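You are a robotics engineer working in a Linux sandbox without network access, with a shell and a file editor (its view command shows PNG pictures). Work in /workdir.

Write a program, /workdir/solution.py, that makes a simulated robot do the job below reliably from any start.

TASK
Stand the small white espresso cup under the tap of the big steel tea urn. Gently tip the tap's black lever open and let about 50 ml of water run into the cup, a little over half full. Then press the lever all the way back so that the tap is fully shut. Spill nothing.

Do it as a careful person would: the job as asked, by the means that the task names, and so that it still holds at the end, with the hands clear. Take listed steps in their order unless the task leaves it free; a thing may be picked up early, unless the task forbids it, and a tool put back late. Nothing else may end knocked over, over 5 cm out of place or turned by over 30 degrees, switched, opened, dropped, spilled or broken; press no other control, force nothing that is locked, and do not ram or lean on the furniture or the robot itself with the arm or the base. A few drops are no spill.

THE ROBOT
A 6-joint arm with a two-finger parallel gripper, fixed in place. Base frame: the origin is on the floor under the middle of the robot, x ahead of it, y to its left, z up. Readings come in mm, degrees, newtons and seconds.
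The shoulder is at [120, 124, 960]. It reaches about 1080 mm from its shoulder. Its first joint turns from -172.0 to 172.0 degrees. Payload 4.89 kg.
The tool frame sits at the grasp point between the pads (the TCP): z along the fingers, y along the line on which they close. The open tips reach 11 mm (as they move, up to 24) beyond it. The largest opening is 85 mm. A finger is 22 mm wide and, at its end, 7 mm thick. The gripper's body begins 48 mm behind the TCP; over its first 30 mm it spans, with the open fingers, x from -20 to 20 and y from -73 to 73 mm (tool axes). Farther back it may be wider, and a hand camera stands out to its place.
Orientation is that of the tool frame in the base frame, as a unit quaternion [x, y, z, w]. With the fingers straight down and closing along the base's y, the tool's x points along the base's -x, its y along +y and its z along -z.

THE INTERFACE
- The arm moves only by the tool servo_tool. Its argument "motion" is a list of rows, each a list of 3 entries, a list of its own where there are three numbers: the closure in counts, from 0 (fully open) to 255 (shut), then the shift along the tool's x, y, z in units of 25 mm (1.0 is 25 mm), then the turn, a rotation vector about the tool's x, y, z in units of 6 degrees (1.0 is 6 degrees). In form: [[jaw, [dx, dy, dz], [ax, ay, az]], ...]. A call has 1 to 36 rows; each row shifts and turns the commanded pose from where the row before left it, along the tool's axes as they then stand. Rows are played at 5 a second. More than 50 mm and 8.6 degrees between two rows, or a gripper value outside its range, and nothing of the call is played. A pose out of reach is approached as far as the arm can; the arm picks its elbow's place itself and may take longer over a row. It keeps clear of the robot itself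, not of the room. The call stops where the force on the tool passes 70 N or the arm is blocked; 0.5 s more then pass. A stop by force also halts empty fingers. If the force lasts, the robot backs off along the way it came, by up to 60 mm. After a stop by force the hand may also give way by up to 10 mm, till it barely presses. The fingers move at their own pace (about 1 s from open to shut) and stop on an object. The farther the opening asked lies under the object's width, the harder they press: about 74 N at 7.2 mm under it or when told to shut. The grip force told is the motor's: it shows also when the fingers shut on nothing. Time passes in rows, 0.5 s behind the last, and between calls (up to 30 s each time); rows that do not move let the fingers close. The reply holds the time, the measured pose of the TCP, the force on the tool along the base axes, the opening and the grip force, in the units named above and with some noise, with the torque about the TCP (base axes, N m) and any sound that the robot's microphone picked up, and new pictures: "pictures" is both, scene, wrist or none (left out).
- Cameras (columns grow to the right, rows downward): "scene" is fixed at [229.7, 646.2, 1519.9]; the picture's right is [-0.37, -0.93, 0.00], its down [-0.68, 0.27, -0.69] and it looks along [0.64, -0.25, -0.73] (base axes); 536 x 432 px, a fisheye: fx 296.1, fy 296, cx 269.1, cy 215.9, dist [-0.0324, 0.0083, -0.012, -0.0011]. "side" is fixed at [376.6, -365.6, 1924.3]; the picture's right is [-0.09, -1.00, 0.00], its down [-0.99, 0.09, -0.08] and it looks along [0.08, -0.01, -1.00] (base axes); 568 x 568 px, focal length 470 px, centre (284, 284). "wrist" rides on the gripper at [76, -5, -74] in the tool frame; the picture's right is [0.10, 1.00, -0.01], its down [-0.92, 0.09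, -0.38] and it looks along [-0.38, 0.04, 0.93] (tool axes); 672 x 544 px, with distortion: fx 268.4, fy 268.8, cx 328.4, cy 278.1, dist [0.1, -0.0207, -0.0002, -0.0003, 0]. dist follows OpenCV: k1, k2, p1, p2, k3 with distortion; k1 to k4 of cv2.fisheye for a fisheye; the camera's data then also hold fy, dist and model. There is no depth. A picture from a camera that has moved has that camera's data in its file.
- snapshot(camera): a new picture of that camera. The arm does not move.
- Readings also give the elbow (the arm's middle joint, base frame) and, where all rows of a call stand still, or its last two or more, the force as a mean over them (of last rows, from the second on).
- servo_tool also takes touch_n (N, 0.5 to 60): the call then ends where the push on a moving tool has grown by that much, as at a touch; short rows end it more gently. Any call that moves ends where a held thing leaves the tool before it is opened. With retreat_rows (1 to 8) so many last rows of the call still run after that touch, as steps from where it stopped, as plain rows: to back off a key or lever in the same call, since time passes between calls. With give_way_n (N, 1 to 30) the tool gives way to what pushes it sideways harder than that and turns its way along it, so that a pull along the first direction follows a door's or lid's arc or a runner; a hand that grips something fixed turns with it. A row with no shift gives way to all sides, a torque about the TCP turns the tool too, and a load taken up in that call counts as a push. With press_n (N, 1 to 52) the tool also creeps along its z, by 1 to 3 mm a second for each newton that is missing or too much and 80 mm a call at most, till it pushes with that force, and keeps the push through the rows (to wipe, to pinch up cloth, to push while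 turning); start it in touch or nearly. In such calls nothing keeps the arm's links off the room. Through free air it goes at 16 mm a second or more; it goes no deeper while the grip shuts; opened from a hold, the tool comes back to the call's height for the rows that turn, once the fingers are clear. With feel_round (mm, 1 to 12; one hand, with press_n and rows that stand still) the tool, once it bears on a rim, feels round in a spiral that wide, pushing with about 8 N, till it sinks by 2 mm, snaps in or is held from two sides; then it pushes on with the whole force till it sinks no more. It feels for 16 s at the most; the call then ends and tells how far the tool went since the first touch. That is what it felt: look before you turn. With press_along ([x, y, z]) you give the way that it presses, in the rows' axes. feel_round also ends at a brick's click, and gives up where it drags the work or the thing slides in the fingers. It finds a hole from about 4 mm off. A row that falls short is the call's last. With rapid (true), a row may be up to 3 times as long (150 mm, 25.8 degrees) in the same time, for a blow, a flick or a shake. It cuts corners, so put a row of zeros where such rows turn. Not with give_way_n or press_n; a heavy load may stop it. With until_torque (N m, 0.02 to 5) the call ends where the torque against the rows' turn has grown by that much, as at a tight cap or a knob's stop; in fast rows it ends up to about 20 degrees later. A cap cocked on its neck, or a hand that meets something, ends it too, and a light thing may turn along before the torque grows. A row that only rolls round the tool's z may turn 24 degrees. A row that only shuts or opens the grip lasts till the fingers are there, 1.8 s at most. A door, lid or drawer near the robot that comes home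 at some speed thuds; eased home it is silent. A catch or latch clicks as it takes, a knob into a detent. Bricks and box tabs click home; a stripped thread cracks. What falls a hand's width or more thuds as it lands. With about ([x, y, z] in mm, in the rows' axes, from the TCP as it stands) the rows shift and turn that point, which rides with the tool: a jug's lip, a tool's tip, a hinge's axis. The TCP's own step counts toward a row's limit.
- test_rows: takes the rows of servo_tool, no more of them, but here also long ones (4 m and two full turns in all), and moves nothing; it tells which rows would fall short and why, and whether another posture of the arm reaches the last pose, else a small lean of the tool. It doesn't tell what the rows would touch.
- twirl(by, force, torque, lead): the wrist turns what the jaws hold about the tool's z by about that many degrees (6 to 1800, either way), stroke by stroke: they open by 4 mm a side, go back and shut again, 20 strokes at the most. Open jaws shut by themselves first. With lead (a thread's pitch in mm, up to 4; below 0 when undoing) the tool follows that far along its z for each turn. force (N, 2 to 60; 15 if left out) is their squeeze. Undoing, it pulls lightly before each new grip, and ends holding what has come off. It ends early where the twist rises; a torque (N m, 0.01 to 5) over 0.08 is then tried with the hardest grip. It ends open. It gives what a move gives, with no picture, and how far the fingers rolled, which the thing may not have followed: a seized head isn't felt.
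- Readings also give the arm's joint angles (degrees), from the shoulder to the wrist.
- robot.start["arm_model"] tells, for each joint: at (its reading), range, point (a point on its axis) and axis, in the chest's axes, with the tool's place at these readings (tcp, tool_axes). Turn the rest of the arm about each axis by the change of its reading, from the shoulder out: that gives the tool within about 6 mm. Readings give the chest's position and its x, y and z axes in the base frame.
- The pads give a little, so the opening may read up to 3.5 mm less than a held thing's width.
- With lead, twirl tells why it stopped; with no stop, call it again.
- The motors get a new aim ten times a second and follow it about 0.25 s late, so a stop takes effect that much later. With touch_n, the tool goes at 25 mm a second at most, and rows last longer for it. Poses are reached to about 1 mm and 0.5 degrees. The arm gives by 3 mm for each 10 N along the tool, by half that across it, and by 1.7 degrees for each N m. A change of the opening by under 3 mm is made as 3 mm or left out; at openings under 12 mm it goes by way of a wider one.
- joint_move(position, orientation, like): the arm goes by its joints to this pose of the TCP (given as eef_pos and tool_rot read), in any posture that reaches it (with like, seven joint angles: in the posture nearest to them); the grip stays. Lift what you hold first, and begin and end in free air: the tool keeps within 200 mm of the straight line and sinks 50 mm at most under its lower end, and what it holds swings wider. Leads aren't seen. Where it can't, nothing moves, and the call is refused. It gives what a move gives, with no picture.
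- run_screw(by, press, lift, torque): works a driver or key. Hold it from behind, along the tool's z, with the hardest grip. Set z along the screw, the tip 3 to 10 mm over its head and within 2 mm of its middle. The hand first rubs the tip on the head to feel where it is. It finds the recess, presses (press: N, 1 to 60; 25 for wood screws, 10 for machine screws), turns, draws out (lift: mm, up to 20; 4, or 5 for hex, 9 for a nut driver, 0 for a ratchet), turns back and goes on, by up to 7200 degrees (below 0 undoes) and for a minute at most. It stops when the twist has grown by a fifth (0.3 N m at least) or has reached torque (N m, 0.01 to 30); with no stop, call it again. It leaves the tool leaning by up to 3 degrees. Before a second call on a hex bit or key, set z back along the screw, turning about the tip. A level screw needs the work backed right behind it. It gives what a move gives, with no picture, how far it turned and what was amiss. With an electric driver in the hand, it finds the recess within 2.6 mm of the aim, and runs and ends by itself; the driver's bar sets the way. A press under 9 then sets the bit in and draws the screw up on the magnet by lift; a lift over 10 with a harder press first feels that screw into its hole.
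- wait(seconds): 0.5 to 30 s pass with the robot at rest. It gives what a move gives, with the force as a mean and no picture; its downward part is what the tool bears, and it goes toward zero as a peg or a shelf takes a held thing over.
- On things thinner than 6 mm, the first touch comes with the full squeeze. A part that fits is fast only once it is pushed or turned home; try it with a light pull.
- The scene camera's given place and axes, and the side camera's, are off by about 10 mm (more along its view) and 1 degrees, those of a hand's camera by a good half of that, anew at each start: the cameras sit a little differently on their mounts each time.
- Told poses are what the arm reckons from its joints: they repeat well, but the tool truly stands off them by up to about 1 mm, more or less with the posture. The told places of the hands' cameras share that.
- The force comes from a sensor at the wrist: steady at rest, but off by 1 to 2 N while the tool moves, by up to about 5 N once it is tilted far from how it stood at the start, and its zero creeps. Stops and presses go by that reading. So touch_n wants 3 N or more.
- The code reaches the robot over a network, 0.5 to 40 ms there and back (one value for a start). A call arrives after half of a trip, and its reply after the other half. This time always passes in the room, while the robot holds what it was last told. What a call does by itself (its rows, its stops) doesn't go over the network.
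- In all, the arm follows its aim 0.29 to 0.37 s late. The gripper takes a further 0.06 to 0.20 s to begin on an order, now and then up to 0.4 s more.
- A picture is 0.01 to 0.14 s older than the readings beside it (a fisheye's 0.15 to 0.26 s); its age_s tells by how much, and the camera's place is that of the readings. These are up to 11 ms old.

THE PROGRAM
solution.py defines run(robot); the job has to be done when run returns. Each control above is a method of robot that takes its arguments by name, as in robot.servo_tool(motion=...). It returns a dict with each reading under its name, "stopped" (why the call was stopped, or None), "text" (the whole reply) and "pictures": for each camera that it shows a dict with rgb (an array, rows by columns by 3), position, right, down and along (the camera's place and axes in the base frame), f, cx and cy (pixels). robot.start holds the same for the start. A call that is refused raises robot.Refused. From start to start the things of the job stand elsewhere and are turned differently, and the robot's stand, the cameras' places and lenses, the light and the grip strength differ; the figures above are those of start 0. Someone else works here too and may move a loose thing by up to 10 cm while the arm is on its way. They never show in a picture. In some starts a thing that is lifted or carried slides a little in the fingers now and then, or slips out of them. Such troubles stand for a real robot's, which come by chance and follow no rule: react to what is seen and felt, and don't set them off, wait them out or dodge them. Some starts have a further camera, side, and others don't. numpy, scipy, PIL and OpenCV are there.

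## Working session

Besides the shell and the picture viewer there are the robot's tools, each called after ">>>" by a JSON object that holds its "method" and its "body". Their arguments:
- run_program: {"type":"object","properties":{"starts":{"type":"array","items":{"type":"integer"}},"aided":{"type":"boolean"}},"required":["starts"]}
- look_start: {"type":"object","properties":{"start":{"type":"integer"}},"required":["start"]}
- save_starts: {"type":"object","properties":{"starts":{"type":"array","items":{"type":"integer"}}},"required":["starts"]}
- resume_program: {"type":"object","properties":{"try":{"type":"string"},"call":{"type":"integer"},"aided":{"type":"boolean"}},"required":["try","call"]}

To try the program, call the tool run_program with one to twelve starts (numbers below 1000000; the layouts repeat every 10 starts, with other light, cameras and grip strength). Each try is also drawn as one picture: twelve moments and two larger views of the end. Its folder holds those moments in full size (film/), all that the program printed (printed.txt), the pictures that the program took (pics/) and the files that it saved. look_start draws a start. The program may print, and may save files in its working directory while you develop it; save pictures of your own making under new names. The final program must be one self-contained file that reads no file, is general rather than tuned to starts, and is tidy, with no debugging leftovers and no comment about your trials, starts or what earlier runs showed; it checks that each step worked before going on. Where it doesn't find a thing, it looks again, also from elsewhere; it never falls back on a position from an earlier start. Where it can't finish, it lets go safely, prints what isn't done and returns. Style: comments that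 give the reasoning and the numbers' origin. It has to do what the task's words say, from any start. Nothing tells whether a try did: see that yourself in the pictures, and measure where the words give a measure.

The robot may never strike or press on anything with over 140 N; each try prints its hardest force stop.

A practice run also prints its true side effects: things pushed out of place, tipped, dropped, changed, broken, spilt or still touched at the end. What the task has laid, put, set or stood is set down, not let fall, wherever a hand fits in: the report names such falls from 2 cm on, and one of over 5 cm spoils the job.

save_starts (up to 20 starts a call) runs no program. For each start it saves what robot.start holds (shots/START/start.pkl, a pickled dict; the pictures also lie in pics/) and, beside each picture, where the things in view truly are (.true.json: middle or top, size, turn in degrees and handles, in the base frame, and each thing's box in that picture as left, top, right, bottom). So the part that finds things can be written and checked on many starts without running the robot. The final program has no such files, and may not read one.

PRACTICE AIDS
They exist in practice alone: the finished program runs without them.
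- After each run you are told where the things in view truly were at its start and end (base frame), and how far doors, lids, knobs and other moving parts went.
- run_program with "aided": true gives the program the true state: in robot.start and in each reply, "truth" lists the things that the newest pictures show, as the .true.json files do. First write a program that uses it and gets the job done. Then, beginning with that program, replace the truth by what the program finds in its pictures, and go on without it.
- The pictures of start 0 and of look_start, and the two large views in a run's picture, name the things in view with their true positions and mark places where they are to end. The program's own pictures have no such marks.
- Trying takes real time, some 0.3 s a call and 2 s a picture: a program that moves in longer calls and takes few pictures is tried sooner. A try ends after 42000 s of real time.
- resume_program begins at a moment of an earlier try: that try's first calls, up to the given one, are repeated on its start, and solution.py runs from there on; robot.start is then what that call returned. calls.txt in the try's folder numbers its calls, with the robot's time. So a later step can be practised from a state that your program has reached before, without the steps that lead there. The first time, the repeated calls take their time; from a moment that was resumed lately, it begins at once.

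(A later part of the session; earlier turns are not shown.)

```bash
cd /workdir && for f in src/p*.py; do echo "#### $f"; cat $f; done
```

```text
#### src/p0_head.py
"""Draw about 50 ml of water from the tea urn into the espresso cup.

Everything is found with the wrist camera, by fitting the outlines of the urn's
foot, the lever and the cup's rim to pictures from several sides. The hand works
with its camera underneath: that keeps the last joint mid-range and lets the
camera look into the cup while the fingers hold the lever, so the tap is shut by
the water level that is seen and not by a clock.

Lengths are in mm and angles in degrees. A pose is [x, y, z, heading, pitch]: the
TCP, the compass direction of the fingers, and how far they point below level.
"""
import itertools
import math
from types import SimpleNamespace

import cv2
import numpy as np
from scipy import ndimage
from scipy.optimize import least_squares
from scipy.spatial import cKDTree
from scipy.spatial.transform import Rotation

UP = np.array([0.0, 0.0, 1.0])


class Unfinished(Exception):
    """A step that can't be done; the text says which."""


def unit(v):
    return v / np.linalg.norm(v, axis=-1, keepdims=True)


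def level(angle):
    """The level unit vector(s) of a compass angle."""
    a = np.radians(angle)
    return np.stack([np.cos(a), np.sin(a), np.zeros_like(a)], axis=-1)


def compass(v):
    return np.degrees(np.arctan2(v[..., 1], v[..., 0]))


def wrap(angle):
    return (angle + 180.0) % 360.0 - 180.0


def ring(centre, radius, angle, height=0.0):
    """Points round an upright axis; radius, angle and height broadcast."""
    return (centre + np.asarray(radius, float)[..., None] * level(angle)
            + np.asarray(height, float)[..., None] * UP)
#### src/p1_view.py


# ---------------------------------------------------------------- pictures

MOUNT_DOUBT = np.array([4, 4, 7, 0.4, 0.4, 0.4])  # how far off the camera's mount is told


class View:
    """One wrist picture with the camera's pose.

    `fix` is the correction of the camera's mount (shift, then turn, in its own
    axes). All views share that array, so calibrating improves earlier ones too.
    """

    def __init__(self, picture, fix, hand_mask=None):
        self.rgb = picture["rgb"]
        self.told_place = np.array(picture["position"], float)
        self.told_axes = np.column_stack([picture[k] for k in ("right", "down", "along")])
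        self.focal = np.array([picture["f"], picture.get("fy", picture["f"])])
        self.middle = np.array([picture["cx"], picture["cy"]])
        self.dist = np.array(picture.get("dist", np.zeros(5)), float)
        self.fix = fix
        self.hand = np.zeros(self.rgb.shape[:2], bool) if hand_mask is None else hand_mask
        # In log brightness a contrast doesn't depend on the exposure; the offset
        # keeps the grain in black parts from counting as contrast.
        self.colour = cv2.GaussianBlur(np.log(self.rgb.astype(np.float32) + 12), (0, 0), 0.7)
        self.grey = self.colour.mean(axis=2)

    @property
    def place(self):
        return self.told_place + self.told_axes @ self.fix[:3]

    @property
    def axes(self):
        return self.told_axes @ cv2.Rodrigues(np.radians(self.fix[3:]))[0]

    def project(self, points):
        """Pixels of base-frame points; far off the picture for points out of view."""
        q = (points - self.place) @ self.axes
        depth = np.maximum(q[..., 2], 1e-3)
        x, y = q[..., 0] / depth, q[..., 1] / depth
        r2 = x * x + y * y
        k1, k2, p1, p2, k3 = self.dist
        gain = 1 + r2 * (k1 + r2 * (k2 + r2 * k3))
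        bent = np.stack([x * gain + 2 * p1 * x * y + p2 * (r2 + 2 * x * x),
                         y * gain + 2 * p2 * x * y + p1 * (r2 + 2 * y * y)], axis=-1)
        # Beyond about 56 degrees off the axis the lens polynomial folds back.
        return np.where((r2 < 2.2)[..., None], bent * self.focal + self.middle, -1e3)

    def rays(self, pixels):
        """Unit rays of pixels, in the camera's axes."""
        bent = ((pixels - self.middle) / self.focal).reshape(-1, 1, 2)
        flat = cv2.undistortPoints(bent, np.eye(3), self.dist).reshape(pixels.shape)
        return unit(np.concatenate([flat, np.ones_like(flat[..., :1])], axis=-1))

    def at(self, pixels, image=None):
        """Values of a one-channel image; NaN off the picture or behind the hand."""
        image = self.grey if image is None else image
        shown = np.where(self.hand, np.float32(np.nan), image)
        where = [pixels[..., 1].ravel(), pixels[..., 0].ravel()]
        return ndimage.map_coordinates(shown, where, order=1, cval=np.nan).reshape(pixels.shape[:-1])

    def sample(self, points, image=None):
        return self.at(self.project(points), image)


def hand_mask(view, place, axes):
    """The pixels that the open gripper covers, for a camera so mounted on the tool."""
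    rows, columns = np.indices(view.grey.shape, dtype=float)
    rays = view.rays(np.stack([columns, rows], axis=-1)) @ axes.T
    mask = np.zeros(view.grey.shape, bool)
    for x in (-18, -11, -5, 0, 5, 11, 18):  # cut the gripper in planes across its width
        reach = (x - place[0]) / np.minimum(rays[..., 0], -1e-3)
        y, z = np.abs(place[1] + reach * rays[..., 1]), place[2] + reach * rays[..., 2]
        if abs(x) <= 11:
            mask |= (y > 41) & (y < 53) & (z < 12) & (z > -45)  # fingers
        mask |= (y < 76) & (z < -30) & (z > -140) & ((y > 75 + z) | (z < -62))  # links, palm
    return ndimage.binary_dilation(mask, iterations=8)


def mean_of_seen(values, axis, least=1):
    """The mean without the NaNs; divided by `least` where fewer than that are seen."""
    return np.nansum(values, axis) / np.maximum(np.isfinite(values).sum(axis), least)


def calibrate(views):
    """Correct the camera's mount, which is told some 5 mm and half a degree off.

    Two rays to one feature of the room meet only if the mount is right.
    """
    sift = cv2.SIFT_create(nfeatures=700, contrastThreshold=0.015)
    features = []
    for view in views:
        grey = cv2.cvtColor(view.rgb, cv2.COLOR_RGB2GRAY)
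        points, marks = sift.detectAndCompute(grey, (~view.hand).astype(np.uint8))
        if len(points) > 10:
            # OpenCV's SIFT tells places a quarter pixel too far right and down.
            features.append((view, view.rays(np.array([p.pt for p in points]) - 0.25), marks))

    def misses(a, rays_a, b, rays_b):
        """How far the rays pass each other, in pixels."""
        base = unit(b.place - a.place)
        ra, rb = rays_a @ a.axes.T, rays_b @ b.axes.T
        na, nb = np.cross(base, ra), np.cross(base, rb)
        return a.focal[0] * (na * rb).sum(1) / np.sqrt((na ** 2 + nb ** 2).sum(1))

    pairs = []
    for (a, rays_a, marks_a), (b, rays_b, marks_b) in itertools.combinations(features, 2):
        found = [(m.queryIdx, m.trainIdx) for m, n in cv2.BFMatcher().knnMatch(marks_a, marks_b, 2)
                 if m.distance < 0.75 * n.distance]
        if len(found) >= 5 and np.linalg.norm(b.place - a.place) > 30:
            i, j = np.transpose(found)
            near = np.abs(misses(a, rays_a[i], b, rays_b[j])) < 6
            pairs.append((a, rays_a[i[near]], b, rays_b[j[near]]))
    fix = views[0].fix

    def residuals(x):
        fix[:] = x
        return np.concatenate([soften(misses(*pair) / 0.5) for pair in pairs] + [x / MOUNT_DOUBT])

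    fix[:] = least_squares(residuals, fix.copy(), x_scale=MOUNT_DOUBT).x
    return sum(len(p[1]) for p in pairs)


def soften(r):
    """Residuals reshaped so that least squares on them is Cauchy's robust fit."""
    return np.sign(r) * np.sqrt(np.log1p(r * r))


def find_edges(view, points, along, brighter, reach):
    """Look across an outline for its edge, up to `reach` pixels to each side.

    The outline has `points`, its directions `along` there, and vectors that point
    to its `brighter` side (zero if either side may be). Gives the edge's pixels,
    the outline's normals in the picture and the edge's steepness (0 if unseen).
    """
    pixels = view.project(points)
    normals = unit((view.project(points + 0.1 * along) - pixels)[:, ::-1] * [1, -1] + 1e-9)
    side = np.sign(((view.project(points + 0.1 * brighter) - pixels) * normals).sum(1))[:, None]
    steps = np.arange(-reach - 1, reach + 1.01, 0.25)
    values = view.at(pixels[:, None] + steps[:, None] * normals[:, None])
    slope = (values[:, 8:] - values[:, :-8]) / 2
    slope = np.nan_to_num(np.where(side == 0, np.abs(slope), slope * side))
    steps = steps[4:-4]
    peaks = np.where(slope == ndimage.maximum_filter1d(slope, 5, axis=1), slope, 0)
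    peaks[:, [0, -1]] = 0
    best = np.argmax(peaks * np.exp(-0.5 * (steps / reach) ** 2), axis=1)
    steepness = peaks[np.arange(len(best)), best]
    return pixels + steps[best, None] * normals, normals, np.where(np.isfinite(values).all(1), steepness, np.nan)


def fit_outline(views, outline, start, doubt, reaches, clear_edge, with_mount=False):
    """Move a thing's figures until its outline lies on the edges in all views.

    outline(figures, view) gives what find_edges takes; `doubt` is how far each
    figure may be from `start`; an edge counts fully from the steepness
    `clear_edge` on. Gives the figures and, for each view, the share of the
    outline that lies within a pixel of an edge.
    """
    fix, count = views[0].fix, len(start)
    if with_mount:
        start, doubt = np.r_[start, fix], np.r_[doubt, MOUNT_DOUBT * with_mount]
    x = start = np.array(start, float)

    def offsets(x):
        if with_mount:
            fix[:] = x[count:]
        return [((view.project(outline(x[:count], view)[0]) - pixels) * normals).sum(1)
                for view, (pixels, normals, _) in zip(views, edges)]

    def residuals(x):
        return np.r_[soften(np.concatenate(offsets(x)) / noise) * np.concatenate(weights),
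                     (x - start) / doubt]

    for reach in reaches:
        edges = [find_edges(view, *outline(x[:count], view), reach) for view in views]
        weights = [np.clip(np.nan_to_num(e[2]) / clear_edge, 0, 1) for e in edges]
        noise = max(0.6, reach / 4)
        x = least_squares(residuals, x, x_scale=doubt, ftol=1e-3).x
    shares = [np.mean(w * (np.abs(off) < 1)) for w, off in zip(weights, offsets(x))]
    return x[:count], np.array(shares)


def join(*pieces):
    """One outline from pieces (points, along, brighter)."""
    return [np.concatenate([np.broadcast_to(piece[k], piece[0].shape) for piece in pieces])
            for k in range(3)]
#### src/p2_urn.py


# ---------------------------------------------------------------- the urn

# The urn's shape, measured in calibrated pictures; heights are over the counter.
# Its size is fitted anew each time, as one factor for widths and one for heights.
FOOT_RADIUS, FOOT_LOW, FOOT_HIGH = 113, 5, 95  # the black band under the steel
TAP_RADIUS = 156  # spout and lever share an upright axis this far from the urn's
SPOUT_RADIUS, SPOUT_LOW = 8.5, 101
PIVOT_HEIGHT, LEVER_TOP = 148, 198
LEVER_WIDTH, LEVER_THICKNESS, LEVER_ROUNDING = 17.5, 10.5, 3
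URN_TOP = 440  # the knob of the lid


class Urn:
    """Figures: x, y, counter height, width factor, height factor, tap's compass angle, tap's radius."""

    def __init__(self, figures):
        self.figures = np.array(figures, float)
        self.foot = self.figures[:3]
        self.counter, self.wide, self.tall, self.facing, reach = self.figures[2:]
        self.out = level(self.facing)
        self.under_tap = self.foot + reach * self.wide * self.out
        self.pivot = self.under_tap + PIVOT_HEIGHT * self.tall * UP
        self.lever_top = self.under_tap + LEVER_TOP * self.tall * UP


def foot_outline(figures, view):
    """The black band's upper and lower edge and its two sides."""
    urn = Urn(figures)
    radius, sight = FOOT_RADIUS * urn.wide, view.place - urn.foot
    front = compass(sight) + np.linspace(-62, 62, 24)
    graze = math.degrees(math.acos(min(1.0, radius / np.linalg.norm(sight[:2]))))
    heights = np.linspace(0.3, 0.9, 6) * FOOT_HIGH * urn.tall
    return join((ring(urn.foot, radius, front, FOOT_HIGH * urn.tall), level(front + 90), UP),
                (ring(urn.foot, radius - 1, front, FOOT_LOW * urn.tall), level(front + 90), -UP),
                *[(ring(urn.foot, radius, side, heights), UP, level(side))
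                  for side in compass(sight) + np.array([-graze, graze])])


def lever_outline(figures, view):
    """The upright lever's two sides and its top, which are those of a rounded box."""
    urn = Urn(figures)
    sight = view.place - urn.lever_top
    turn, rise = math.radians(compass(sight) - urn.facing), math.asin(unit(sight)[2])
    flat_width, flat_depth = LEVER_WIDTH / 2 - LEVER_ROUNDING, LEVER_THICKNESS / 2 - LEVER_ROUNDING
    half = flat_width * abs(math.cos(turn)) + flat_depth * abs(math.sin(turn)) + LEVER_ROUNDING
    across = level(urn.facing + 90)
    far_edge = ring(urn.lever_top, -flat_depth - LEVER_ROUNDING * math.sin(rise), urn.facing,
                    LEVER_ROUNDING * (math.cos(rise) - 1))
    return join((far_edge + np.linspace(-4, 4, 4)[:, None] * across, across, UP),
                *[(ring(urn.lever_top, half * urn.wide, side, -np.linspace(5, 32, 12)), UP, level(side))
                  for side in compass(sight) + np.array([-90, 90])])


def urn_outline(figures, view):
    """Foot, lever, and the chrome spout, which may be lighter or darker than what is behind it."""
    urn = Urn(figures)
    mouth = urn.under_tap + SPOUT_LOW * urn.tall * UP
    radius, sight = SPOUT_RADIUS * urn.wide, compass(view.place - mouth)
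    front = sight + np.linspace(-40, 40, 5)
    return join(foot_outline(figures, view), lever_outline(figures, view),
                (ring(mouth, radius, front), level(front + 90), UP),
                *[(ring(mouth, radius, sight + side, np.linspace(2, 14, 5)), UP, 0 * UP)
                  for side in (-90, 90)])


def peaks_apart(scores, places, apart, count):
    """Indices of the best scores whose places are at least `apart` from each other."""
    scores, found = scores.copy(), []
    while len(found) < count and scores.max() > 0:
        found.append(int(np.argmax(scores)))
        scores[np.linalg.norm((places - places[found[-1]])[:, :2], axis=1) < apart] = 0
    return found


def places_in_reach(step, nearest, farthest):
    """A level grid round the arm's first joint."""
    x, y = np.mgrid[-farthest:farthest:step, -farthest:farthest:step].reshape(2, -1)
    keep = (np.hypot(x, y) > nearest) & (np.hypot(x, y) < farthest) & (x > -0.4 * np.abs(y))
    return np.column_stack([x, y, np.zeros_like(x)])[keep].astype(float)


def search_urns(views):
    """Likely urns, best first: a black band with lighter pixels over, under and beside it."""
    heights = np.arange(760, 1061, 20)  # tables to high counters
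    places = (places_in_reach(20, 500, 1300)[:, None] + heights[:, None] * UP).reshape(-1, 1, 3)
    # Pairs of probes (radius, height) to both sides of an edge, farther from it than the grid is coarse.
    probes = [(np.linspace(-50, 50, 4), (FOOT_RADIUS, 72), (FOOT_RADIUS, 122)),
              (np.linspace(-50, 50, 4), (FOOT_RADIUS, 30), (FOOT_RADIUS + 30, 0)),
              (np.array([-85, 85]), (FOOT_RADIUS - 22, 35), (FOOT_RADIUS + 28, 35))]
    scores = np.full((len(views), len(places)), np.nan)
    for view, score in zip(views, scores):
        seen = np.isfinite(view.sample(places[:, 0]))
        here, contrasts = places[seen], []
        for turns, inside, outside in probes:
            angles = compass(view.place - here) + turns
            step = (view.sample(ring(here, outside[0], angles, outside[1]))
                    - view.sample(ring(here, inside[0], angles, inside[1])))
            contrasts.append(mean_of_seen(np.clip(step, -0.5, 0.5), 1, len(turns) / 2))
        score[seen] = np.min(contrasts, axis=0) + np.mean(contrasts, axis=0)
    scores = mean_of_seen(scores, 0, least=3)
    urns = []
    for index in peaks_apart(scores, places[:, 0], 150, 3):
        seeing = [v for v in views if np.isfinite(v.sample(places[index]))]
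        figures, shares = fit_outline(seeing, foot_outline, [*places[index, 0], 1, 1, 0, TAP_RADIUS],
                                      [30, 30, 30, 0.03, 0.03, 1, 1], (10, 6, 3, 2), 0.05)
        urns.append((np.mean(shares) * scores[index], Urn(figures)))
    return sorted(urns, key=lambda found: -found[0])


def search_lever(views, urn):
    """The urn turned so that its lever lies on a dark upright bar, and that bar's contrast."""
    facings = np.arange(0, 360, 0.5)
    heights = np.linspace(PIVOT_HEIGHT + 16, LEVER_TOP - 6, 4) * urn.tall
    radii = (TAP_RADIUS + np.arange(-12, 13, 4)) * urn.wide
    bars = ring(urn.foot, radii[:, None, None], facings[:, None], heights)
    scores = []
    for view in views:
        sight = compass(view.place - bars)
        left, inner_left, inner_right, right = [view.sample(ring(bars, r, sight + 90)) for r in (-15, -3, 3, 15)]
        contrast = np.clip(np.minimum(left, right) - np.maximum(inner_left, inner_right), -0.2, 0.5)
        scores.append(np.where(np.abs(wrap(sight - facings[:, None])) < 100, contrast, np.nan))
    scores = mean_of_seen(np.array(scores), (0, 3), least=3 * len(heights))
    r, f = np.unravel_index(np.argmax(scores), scores.shape)
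    return Urn([*urn.figures[:5], facings[f], radii[r] / urn.wide]), scores[r, f], scores


def fit_urn(views, urn, with_mount=False):
    """The urn fitted closely, and the share of its outline that was found in each view."""
    figures, shares = fit_outline(views, urn_outline, urn.figures, [10, 10, 10, 0.03, 0.03, 4, 4],
                                  (10, 6, 3, 2), 0.05, with_mount)
    return Urn(figures), shares
```

```bash
cd /workdir && for f in dev/lib.py dev/data.py dev/base.py dev/e2.py dev/e3.py dev/e4.py dev/t1.py dev/t2.py dev/show.py dev/mont.py; do echo "#### $f"; cat $f; done; ls runs | head -80
```

```text
#### dev/lib.py
import sys,glob,pickle,time
sys.path.insert(0,'dev')
from data import runs,layouts
from show import grid
exec(compile(''.join(open(f).read() for f in sorted(glob.glob('src/p*.py'))),'ALL','exec'))
np.set_printoptions(precision=2,suppress=True,linewidth=220)
LAY=layouts()
def load(d):
    L=pickle.load(open(d+'/log.pkl','rb')); fix=np.zeros(6); r=L[0][1]
    v=View(r['pictures']['wrist'],fix); R=Rotation.from_quat(r['tool_rot']).as_matrix()
    m=hand_mask(v,R.T@(v.place-r['eef_pos']),R.T@v.axes)
    V=[]
    for tag,r in L:
        v=View(r['pictures']['wrist'],fix,m); v.tag=tag; v.reply=r; V.append(v)
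    def remask():
        v=V[0]; r=L[0][1]; m[:]=hand_mask(v,R.T@(v.place-r['eef_pos']),R.T@v.axes)
    V[0].remask=remask
    return V,LAY[int(d.split('start')[-1])%10]
def overlay(v,pts,centre,half=60,s=4,gain=True):
    c=np.round(v.project(np.asarray(centre,float))).astype(int)
    M=np.array([[s,0,s*(half-c[0])],[0,s,s*(half-c[1])]],float)
    im=cv2.warpAffine(np.ascontiguousarray(v.rgb[:,:,::-1]),M,(2*half*s,2*half*s),flags=cv2.INTER_CUBIC)
    if gain: im=np.clip(im*(250/max(np.percentile(im,99.5),1)),0,255).astype(np.uint8)
    for p in v.project(np.asarray(pts,float).reshape(-1,3)):
        q=M@[p[0],p[1],1]; cv2.circle(im,(int(round(q[0])),int(round(q[1]))),1,(0,0,255),-1)
    return np.ascontiguousarray(im[::-1,::-1])

def calib(d,V):
    import os
    f='dev/cache/'+d.replace('/','_')+'.npy'
    if os.path.exists(f): V[0].fix[:]=np.load(f)
    else: calibrate([v for v in V if v.reply.get('width',85)>80][:16]); np.save(f,V[0].fix)
    V[0].remask()
#### dev/data.py
import pickle,glob,math,re,os
import numpy as np
def H(d): return np.array([math.cos(math.radians(d)),math.sin(math.radians(d)),0])
def runs(pat='runs/008_start*'):
    return sorted(glob.glob(pat),key=lambda d:int(d.split('start')[-1]))
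def layouts():
    if os.path.exists('dev/layouts.pkl'): return pickle.load(open('dev/layouts.pkl','rb'))
    out={}
    for d in runs():
        k=int(d.split('start')[-1])%10; T=out.setdefault(k,{'all':{}})
        for tag,r in pickle.load(open(d+'/log.pkl','rb')):
            for t in r['truth']:
                T['all'][(t['name'],tuple(np.round(np.array(t['centre'])/8)))]=t
                if t['name']=='espresso cup':
                    c=np.array(t['centre'])-(t['size'][0]-t['size'][1])/2*H(t['yaw']); c[2]=t['foot_top_z'][1]
                    T.update(cup=c,handle=t['yaw'],z0=t['foot_top_z'][0],cupr=t['size'][1]/2)
                if t['name']=='tea urn tap lever':
                    n=np.cross(t['axis'],[0,0,1]); T.update(pivot=np.array(t['pivot']),out=math.degrees(math.atan2(n[1],n[0])))
        T['s']=(T['pivot'][2]-T['z0'])/148; T['urn']=T['pivot']-156*T['s']*H(T['out'])
    pickle.dump(out,open('dev/layouts.pkl','wb')); return out
if __name__=='__main__':
    np.set_printoptions(precision=1,suppress=True)
    for k,T in sorted(layouts().items()): print(k,{a:(round(b,3) if isinstance(b,float) else b) for a,b in T.items() if a!='all'})
#### dev/base.py
import math, pickle, time
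import cv2
import numpy as np
from scipy.spatial.transform import Rotation as Rot

UP=np.array([0,0,1.])
def unit(v):
    v=np.asarray(v,float); return v/np.linalg.norm(v)
def frame(yaw,pitch,roll=0.):
    """tool z heads along yaw, pitched down by pitch; camera (tool x) on top."""
    y,p=math.radians(yaw),math.radians(pitch)
    h=np.array([math.cos(y),math.sin(y),0])
    z=h*math.cos(p)-UP*math.sin(p); x=h*math.sin(p)+UP*math.cos(p)
    R=np.column_stack([x,np.cross(z,x),z])
    return R@Rot.from_euler('z',roll+180,degrees=True).as_matrix()
class Arm:
    def __init__(s,robot):
        s.r=robot; s.last=robot.start; s.jaw=0; s.log=[]
        w=robot.start['pictures'].get('wrist') or robot.snapshot(camera='wrist')['pictures']['wrist']
        p,R=s.pose()
        s.cp=R.T@(w['position']-p); s.cR=R.T@np.column_stack([w['right'],w['down'],w['along']])
    def pose(s):
        return np.array(s.last['eef_pos'],float),Rot.from_quat(s.last['tool_rot']).as_matrix()
    def rows(s,way,step=40,turn=7,jaw=None):
        p,R=s.pose(); rows=[]
        if jaw is not None: s.jaw=jaw
        for p1,R1 in way:
            p1=np.asarray(p1,float)
            rv=Rot.from_matrix(R.T@R1).as_rotvec(degrees=True)
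            n=max(1,math.ceil(max(np.linalg.norm(p1-p)/step,np.linalg.norm(rv)/turn)))
            d=(p1-p)/n
            for k in range(n):
                rows.append([s.jaw,(R.T@d/25).tolist(),(rv/n/6).tolist()])
                R=R@Rot.from_rotvec(rv/n,degrees=True).as_matrix()
            p=p1
        return rows
    def go(s,p,R,step=40,turn=7,jaw=None,**kw):
        rows=s.rows([(p,R)],step,turn,jaw)
        while rows:
            s.last=s.r.servo_tool(motion=rows[:36],**kw); rows=rows[36:]
            if s.last['stopped']: print('STOP',s.last['stopped']); break
        q,Q=s.pose()
        print('go',np.round(p,1),'err',np.round(q-p,1),round(Rot.from_matrix(Q.T@R).magnitude()*57.3,2),s.last['joint angles'],s.last['ft_force'],s.last['t'])
        return s.last
    def view_pose(s,target,yaw,pitch,dist,roll=0):
        R=frame(yaw,pitch,roll)
        along=R@s.cR@unit([0,-0.15,1])
        return np.asarray(target)-along*dist-R@s.cp,R
    def snap(s,tag='',cam='wrist'):
        r=s.r.snapshot(camera=cam)
        s.log.append((tag,r)); pickle.dump(s.log,open('log.pkl','wb'))
        return r
#### dev/e2.py
def jaw(w): return int(round(255*(1-w/85)))
def run(robot):
    a=Arm(robot)
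    piv=np.array([490,-666,1028.]); n=unit([-0.21,0.98,0]); yaw=math.degrees(math.atan2(-n[1],-n[0]))
    cup=np.array([542.1,-561.4,938.]); z0=883
    a.go([500,-400,1200],frame(-78,70)); a.snap('survey')
    R=frame(-90,42); g=cup-8*UP
    a.go(g-90*R[:,2]+30*UP,R); a.snap('pre')
    a.go(g-50*R[:,2],R); a.go(g,R,step=10,touch_n=8); a.snap('at')
    for w in (70,62,57):
        a.go(g,R,jaw=jaw(w)); print(a.last['text'])
    a.snap('grip')
    a.go(g+12*UP,R,step=5); print(a.last['text']);a.snap('lift')
    R=frame(yaw,42); t=piv+n*4; t[2]=g[2]
    a.go(t+n*60+12*UP,R,step=15); a.go(t+12*UP,R,step=8,touch_n=8); a.snap('under')
    a.go(t-3*UP,R,step=1.5,touch_n=4); print(a.last['text'])
    p,R=a.pose()
    a.go(p,R,jaw=0); a.go(p-50*R[:,2]+n*20,R,step=10); a.snap('left')
    R=frame(yaw,62); l=piv+38*UP
    a.go(l+n*90+20*UP,R); a.snap('prelever')
    a.go(l-45*R[:,2],R,jaw=jaw(40)); a.snap('prelever2')
    a.go(l-14*R[:,2],R,step=8,touch_n=6); a.snap('atlever')
    p,R=a.pose()
    for w in (24,19,16,13):
        a.go(p,R,jaw=jaw(w)); print(a.last['text'])
    r=a.snap('griplever'); print(r['truth'])
#### dev/e3.py
def jaw(w): return int(round(255*(1-w/85)))
def short(tr):
    return [{k:v for k,v in t.items() if k not in('size','handles','axis','moves','shut_open','foot_top_z')} for t in tr if t['name'] in('espresso cup','tea urn tap lever')]
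def run(robot):
    a=Arm(robot); a.jaw=jaw(13)
    piv=np.array([490.5,-666,1028.]); n=unit([-0.21,0.98,0]); ax=np.cross(UP,n)
    def turn(d,k=1):
        p,R=a.pose()
        rows=[[a.jaw,[0,0,0],(R.T@ax*d/k/6).tolist()]]*k
        a.last=robot.servo_tool(motion=rows,about=(R.T@(piv-p)).tolist(),pictures='wrist')
        a.log.append(('turn',a.last))
        r=a.last; print('turn',d,r['t'],r['eef_pos'],r['ft_force'],r['torque'],short(r['truth']),[l for l in r['text'].split('\n')[11:]])
    for i in range(9):
        turn(2)
    for i in range(6):
        r=robot.wait(seconds=0.7); print(r['t'],r['text'].split('\n')[11:]); print(short(a.snap()['truth']))
    turn(-16,3); turn(-2);turn(-1);turn(-1)
    robot.wait(seconds=2); a.snap()
#### dev/e4.py
def run(robot):
    a=Arm(robot); T={}
    def look(tag):
        a.last=robot.servo_tool(motion=[[0,[0,0,0],[0,0,0]]],pictures='wrist')
        a.log.append((tag,a.last))
        for t in a.last['truth']:
            if t['name']=='espresso cup' and t['name'] in T and T[t['name']]['centre']!=t['centre']: print('CUP MOVED',tag,t['centre'],a.last['eef_pos'],a.last['t'])
            T[t['name']]=t
    def go(p,R):
        rows=a.rows([(p,R)],45,8)
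        while rows:
            a.last=robot.servo_tool(motion=rows[:36]); rows=rows[36:]
            if a.last['stopped']: print('STOP',a.last['stopped']); break
        if np.linalg.norm(a.pose()[0]-p)>3: print('short',p.round())
    def H(d): return np.array([math.cos(math.radians(d)),math.sin(math.radians(d)),0])
    p,R=a.pose(); b0=math.degrees(math.atan2(p[1],p[0]-60))
    B=[(-60,-75),(-45,-45),(-20,-25),(5,5),(30,30),(55,70)]
    if b0>0: B=B[::-1]
    r0=math.hypot(p[1],p[0]-60)
    if b0<-60:
        for b in np.linspace(b0,-60,4)[1:]: go(np.array([60,0,p[2]])+r0*H(b),frame(0,90))
    else: go(np.array([60,0,1330])+470*H((b0+B[0][0])/2),frame(0,80))
    for b,h in B:
        go(np.array([60,0,1330])+470*H(b),frame(h,70)); look('survey')
    cup=T['espresso cup']; b1=-55 if cup['centre'][1]<-100 else 0
    for b in np.linspace(B[-1][0],b1,4)[1:]: go(np.array([60,0,1330])+470*H(b),frame(b,70))
    go(np.array([60,0,1180])+(600 if b1 else 520)*H(b1),frame(b1,70)); look('near')
    if 'tea urn tap lever' not in T: print('no lever',list(T)); pickle.dump(a.log,open('log.pkl','wb')); return
    L=T['tea urn tap lever']; piv=np.array(L['pivot']); n=np.cross(unit(L['axis']),UP); yaw=math.degrees(math.atan2(-n[1],-n[0]))
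    def camat(c,h,pi,tag):
        R=frame(h,pi); go(c-R@a.cp,R); look(tag)
    u=piv-155*n; bu=math.degrees(math.atan2(u[1],u[0]-60))
    for d in (-20,20): camat(u-470*H(bu+d)+190*UP,bu+d,65,'urn')
    for d,r,h,pi in ((35,200,110,60),(0,190,75,40),(-35,200,110,60)): camat(piv-r*H(yaw+d)+h*UP,yaw+d*0.7,pi,'tap')
    cup=T['espresso cup']; c=np.array(cup['centre'])-19*H(cup['yaw']); c[2]=cup['foot_top_z'][1]
    bc=math.degrees(math.atan2(c[1],c[0]-60))
    for d,r,h,pi in ((-50,140,190,72),(50,140,190,72),(0,70,215,85)): camat(c-r*H(bc+d)+h*UP,bc+d*0.6,pi,'cup')
    pickle.dump(a.log,open('log.pkl','wb'))
#### dev/t1.py
from lib import *
import lib
def urn_out(x,v):
    c=np.array([x[0],x[1],x[2]]); r,h,rb,out,R,top,a,b,sr,sb=x[3:]
    to=compass(v.place-c); A=to+np.linspace(-62,62,24); 
    P=[(ring(c,r,A,h),level(A+90),UP),(ring(c,rb,A,0),level(A+90),-UP)]
    g=np.degrees(np.arccos(r/np.linalg.norm((v.place-c)[:2])))
    for s in(-1,1): P.append((ring(c,r,to+s*g,np.linspace(.25,.9,6)*h),UP,level(to+s*g)))
    l=ring(c,R,out); to=compass(v.place-l); rho=3
    def sup(ang): 
        d=np.radians(ang-out); return (b-rho)*abs(np.cos(d))+(a-rho)*abs(np.sin(d))+rho
    for s in(-1,1):
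        P.append((ring(l,sup(to+90),to+s*90,np.linspace(top-30,top-5,10)),UP,level(to+s*90)))
        P.append((ring(l,sr,to+s*90,np.linspace(sb+2,sb+14,5)),UP,0*UP))
    e=math.atan2(v.place[2]-l[2]-top,np.linalg.norm((v.place-l)[:2]))
    w=np.linspace(-4,4,6)[:,None]*level(out+90)
    P.append((ring(l,-(b-rho)-rho*math.sin(e),out,top-rho+rho*math.cos(e))+w,level(out+90),UP))
    A=to+np.linspace(-40,40,5)
    P.append((ring(l,sr,A,sb),level(A+90),UP))
    return join(*P)
def cup_out(x,v):
    c=x[:3]; A=np.arange(0,360,10.)
    return join((ring(c,x[3],A),level(A+90),0*UP),(ring(c,x[4],A),level(A+90),level(A)))
if __name__=='__main__':
  ims=[]
  for d in runs():
    V,T=load(d); s=T['s']; t0=time.time()
    n=calibrate(V); print(d,n,V[0].fix,round(time.time()-t0,1))
    x0=np.r_[T['urn'][:2],T['z0'],112*s,90*s,110*s,T['out'],156*s,198*s,9*s,6*s,8*s,104*s]
    c0=np.r_[T['cup'],30*s,27*s]
    U=[v for v in V if v.tag in('tap','urn')]; C=[v for v in V if v.tag=='cup']
    x,sh=fit_outline(U,urn_out,x0,np.array([10,10,10,5,5,5,5,5,5,1,1,1,5]),[6,4,2,2],0.05)
    c,sc=fit_outline(C,cup_out,c0,np.array([10,10,10,1,1]),[3,2,2],0.02)
    print('   urn',(x-x0)[[0,1,2,6]],x[[3,4,5,7,8,9,10,11,12]]/s,'lever',(ring(x[:3],x[7],x[6],x[8])-T['pivot']),'cup',(c-c0)[:3],c[3:]/s,sh.mean().round(2),sc)
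    ims.append(overlay(U[3],urn_out(x,U[3])[0],T['pivot']-30*UP,110,2))
  m=V[0].rgb.copy(); m[V[0].hand,0]=255; ims[-1]=cv2.resize(m,(440,440))
  grid(ims,4)
#### dev/t2.py
from lib import *
for d in runs(sys.argv[1] if len(sys.argv)>1 else 'runs/008_start*'):
    V,T=load(d); s=T['s']; t0=time.time()
    S=[v for v in V if v.tag=='survey']
    n=calibrate(S); V[0].remask(); f1=V[0].fix.copy()
    us=search_urns(S); tr=np.r_[T['urn'][:2],T['z0']]
    print(d,n,f1,[(round(sc,2),(u.foot-tr).round()) for sc,u in us],round(time.time()-t0,1))
    u=us[0][1]
    u2,c,sc=search_lever(S,u); sc=sc.max(0); other=sc[np.abs(wrap(np.arange(0,360,.5)-T['out']))>10].max()
    print('    lever',round(wrap(u2.facing-T['out']),1),round(c,2),round(other,2),(u2.pivot-T['pivot']).round(1))
    U=[v for v in V if v.tag in('tap',)]
    calibrate(S+U)
    u3,sh=fit_urn(U+[v for v in S if np.isfinite(v.sample(u.foot))],u2)
    print('    fit',round(wrap(u3.facing-T['out']),1),(u3.pivot-T['pivot']).round(1),round(u3.counter-T['z0'],1),u3.figures[3:5]/s,sh)
    u3,sh=fit_urn(U+[v for v in S if np.isfinite(v.sample(u.foot))],u2,0.3)
    print('    fit',round(wrap(u3.facing-T['out']),1),(u3.pivot-T['pivot']).round(1),round(u3.counter-T['z0'],1),u3.figures[3:5]/s,sh,round(time.time()-t0,1))
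#### dev/show.py
import pickle,sys,cv2,numpy as np
def grid(ims,cols,out='dev/m.png'):
    ims=list(ims)
    while len(ims)%cols: ims.append(ims[0]*0)
    cv2.imwrite(out,np.vstack([np.hstack(ims[i:i+cols]) for i in range(0,len(ims),cols)]))
if __name__=='__main__':
    ims=[]; idx=list(map(int,sys.argv[1].split(','))); sc=float(sys.argv[2]); cols=int(sys.argv[3])
    for d in sys.argv[4:]:
        L=pickle.load(open(d+'/log.pkl','rb'))
        for k in idx:
            tag,r=L[k]
            im=cv2.resize(r['pictures']['wrist']['rgb'][::-1,::-1,::-1],None,fx=sc,fy=sc,interpolation=cv2.INTER_AREA)
            cv2.putText(im,f"{d[-8:]} {k} {tag}",(3,15),0,0.5,(0,0,255)); ims.append(im)
    grid(ims,cols)
#### dev/mont.py
import sys
from PIL import Image, ImageDraw
def mont(files,out,cols=3,w=640):
    ims=[Image.open(f).convert('RGB') for f in files]
    ims=[im.resize((w,int(im.height*w/im.width)),Image.LANCZOS) for im in ims]
    h=max(i.height for i in ims)
    rows=(len(ims)+cols-1)//cols
    M=Image.new('RGB',(cols*w,rows*h))
    for k,im in enumerate(ims):
        ImageDraw.Draw(im).text((3,3),files[k][-40:],fill=(255,0,0))
        M.paste(im,((k%cols)*w,(k//cols)*h))
    M.save(out)
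if __name__=='__main__':
    mont(sys.argv[4:],sys.argv[1],int(sys.argv[2]),int(sys.argv[3]))
002_start9
003_start10
005_start10
006_start10
007_start0
007_start1
007_start11
007_start17
007_start2
007_start3
007_start4
007_start5
007_start6
007_start7
007_start8
007_start9
008_start1
008_start13
008_start14
008_start15
008_start16
008_start2
008_start20
008_start3
008_start5
008_start7
008_start8
008_start9
```

```bash
cd /workdir && python dev/data.py && python dev/show.py 6 0.6 4 runs/008_start{20,1,2,3,14,5,16,7,8,9,13,15}
```

```text
0 {'cup': array([ 542.1, -561.4,  938. ]), 'handle': 75.0, 'z0': 883.0, 'cupr': 29.5, 'pivot': array([ 490., -666., 1028.]), 'out': 102.095, 's': np.float64(0.98), 'urn': array([ 522. , -815.4, 1028. ])}
1 {'cup': array([ 417.9, -397.6,  962. ]), 'handle': -138.0, 'z0': 905.0, 'cupr': 30.5, 'pivot': array([ 367., -729., 1055.]), 'out': 137.031, 's': np.float64(1.014), 'urn': array([ 482.7, -836.8, 1055. ])}
2 {'cup': array([ 630. , -529.2,  929. ]), 'handle': -51.0, 'z0': 874.0, 'cupr': 29.5, 'pivot': array([ 473., -683., 1019.]), 'out': 74.995, 's': np.float64(0.98), 'urn': array([ 433.4, -830.6, 1019. ])}
3 {'cup': array([ 416.5, -312.6,  974. ]), 'handle': 39.0, 'z0': 917.0, 'cupr': 31.0, 'pivot': array([ 555., -605., 1069.]), 'out': 125.605, 's': np.float64(1.027), 'urn': array([ 648.3, -735.3, 1069. ])}
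4 {'cup': array([ 792.7, -354.5,  954. ]), 'handle': 58.0, 'z0': 899.0, 'cupr': 30.0, 'pivot': array([ 517., -632., 1047.]), 'out': 119.389, 's': np.float64(1.0), 'urn': array([ 593.6, -767.9, 1047. ])}
5 {'cup': array([ 434.4, -464.4,  974. ]), 'handle': -43.0, 'z0': 917.0, 'cupr': 31.0, 'pivot': array([ 523., -756., 1069.]), 'out': 48.652, 's': np.float64(1.027), 'urn': array([ 417.2, -876.3, 1069. ])}
6 {'cup': array([598.3,  13.4, 947. ]), 'handle': 73.0, 'z0': 891.0, 'cupr': 30.0, 'pivot': array([ 718.,   64., 1039.]), 'out': 130.539, 's': np.float64(1.0), 'urn': array([ 819.4,  -54.6, 1039. ])}
7 {'cup': array([ 322.2, -501.7,  937. ]), 'handle': 69.0, 'z0': 883.0, 'cupr': 29.5, 'pivot': array([ 472., -681., 1028.]), 'out': 65.746, 's': np.float64(0.98), 'urn': array([ 409.2, -820.3, 1028. ])}
8 {'cup': array([ 686.9, -395. ,  939. ]), 'handle': 137.0, 'z0': 884.0, 'cupr': 29.5, 'pivot': array([ 518., -664., 1029.]), 'out': 121.945, 's': np.float64(0.98), 'urn': array([ 598.9, -793.7, 1029. ])}
9 {'cup': array([ 272.8, -408.2,  952. ]), 'handle': 28.0, 'z0': 896.0, 'cupr': 30.0, 'pivot': array([ 369., -714., 1044.]), 'out': 126.069, 's': np.float64(1.0), 'urn': array([ 460.8, -840.1, 1044. ])}
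```

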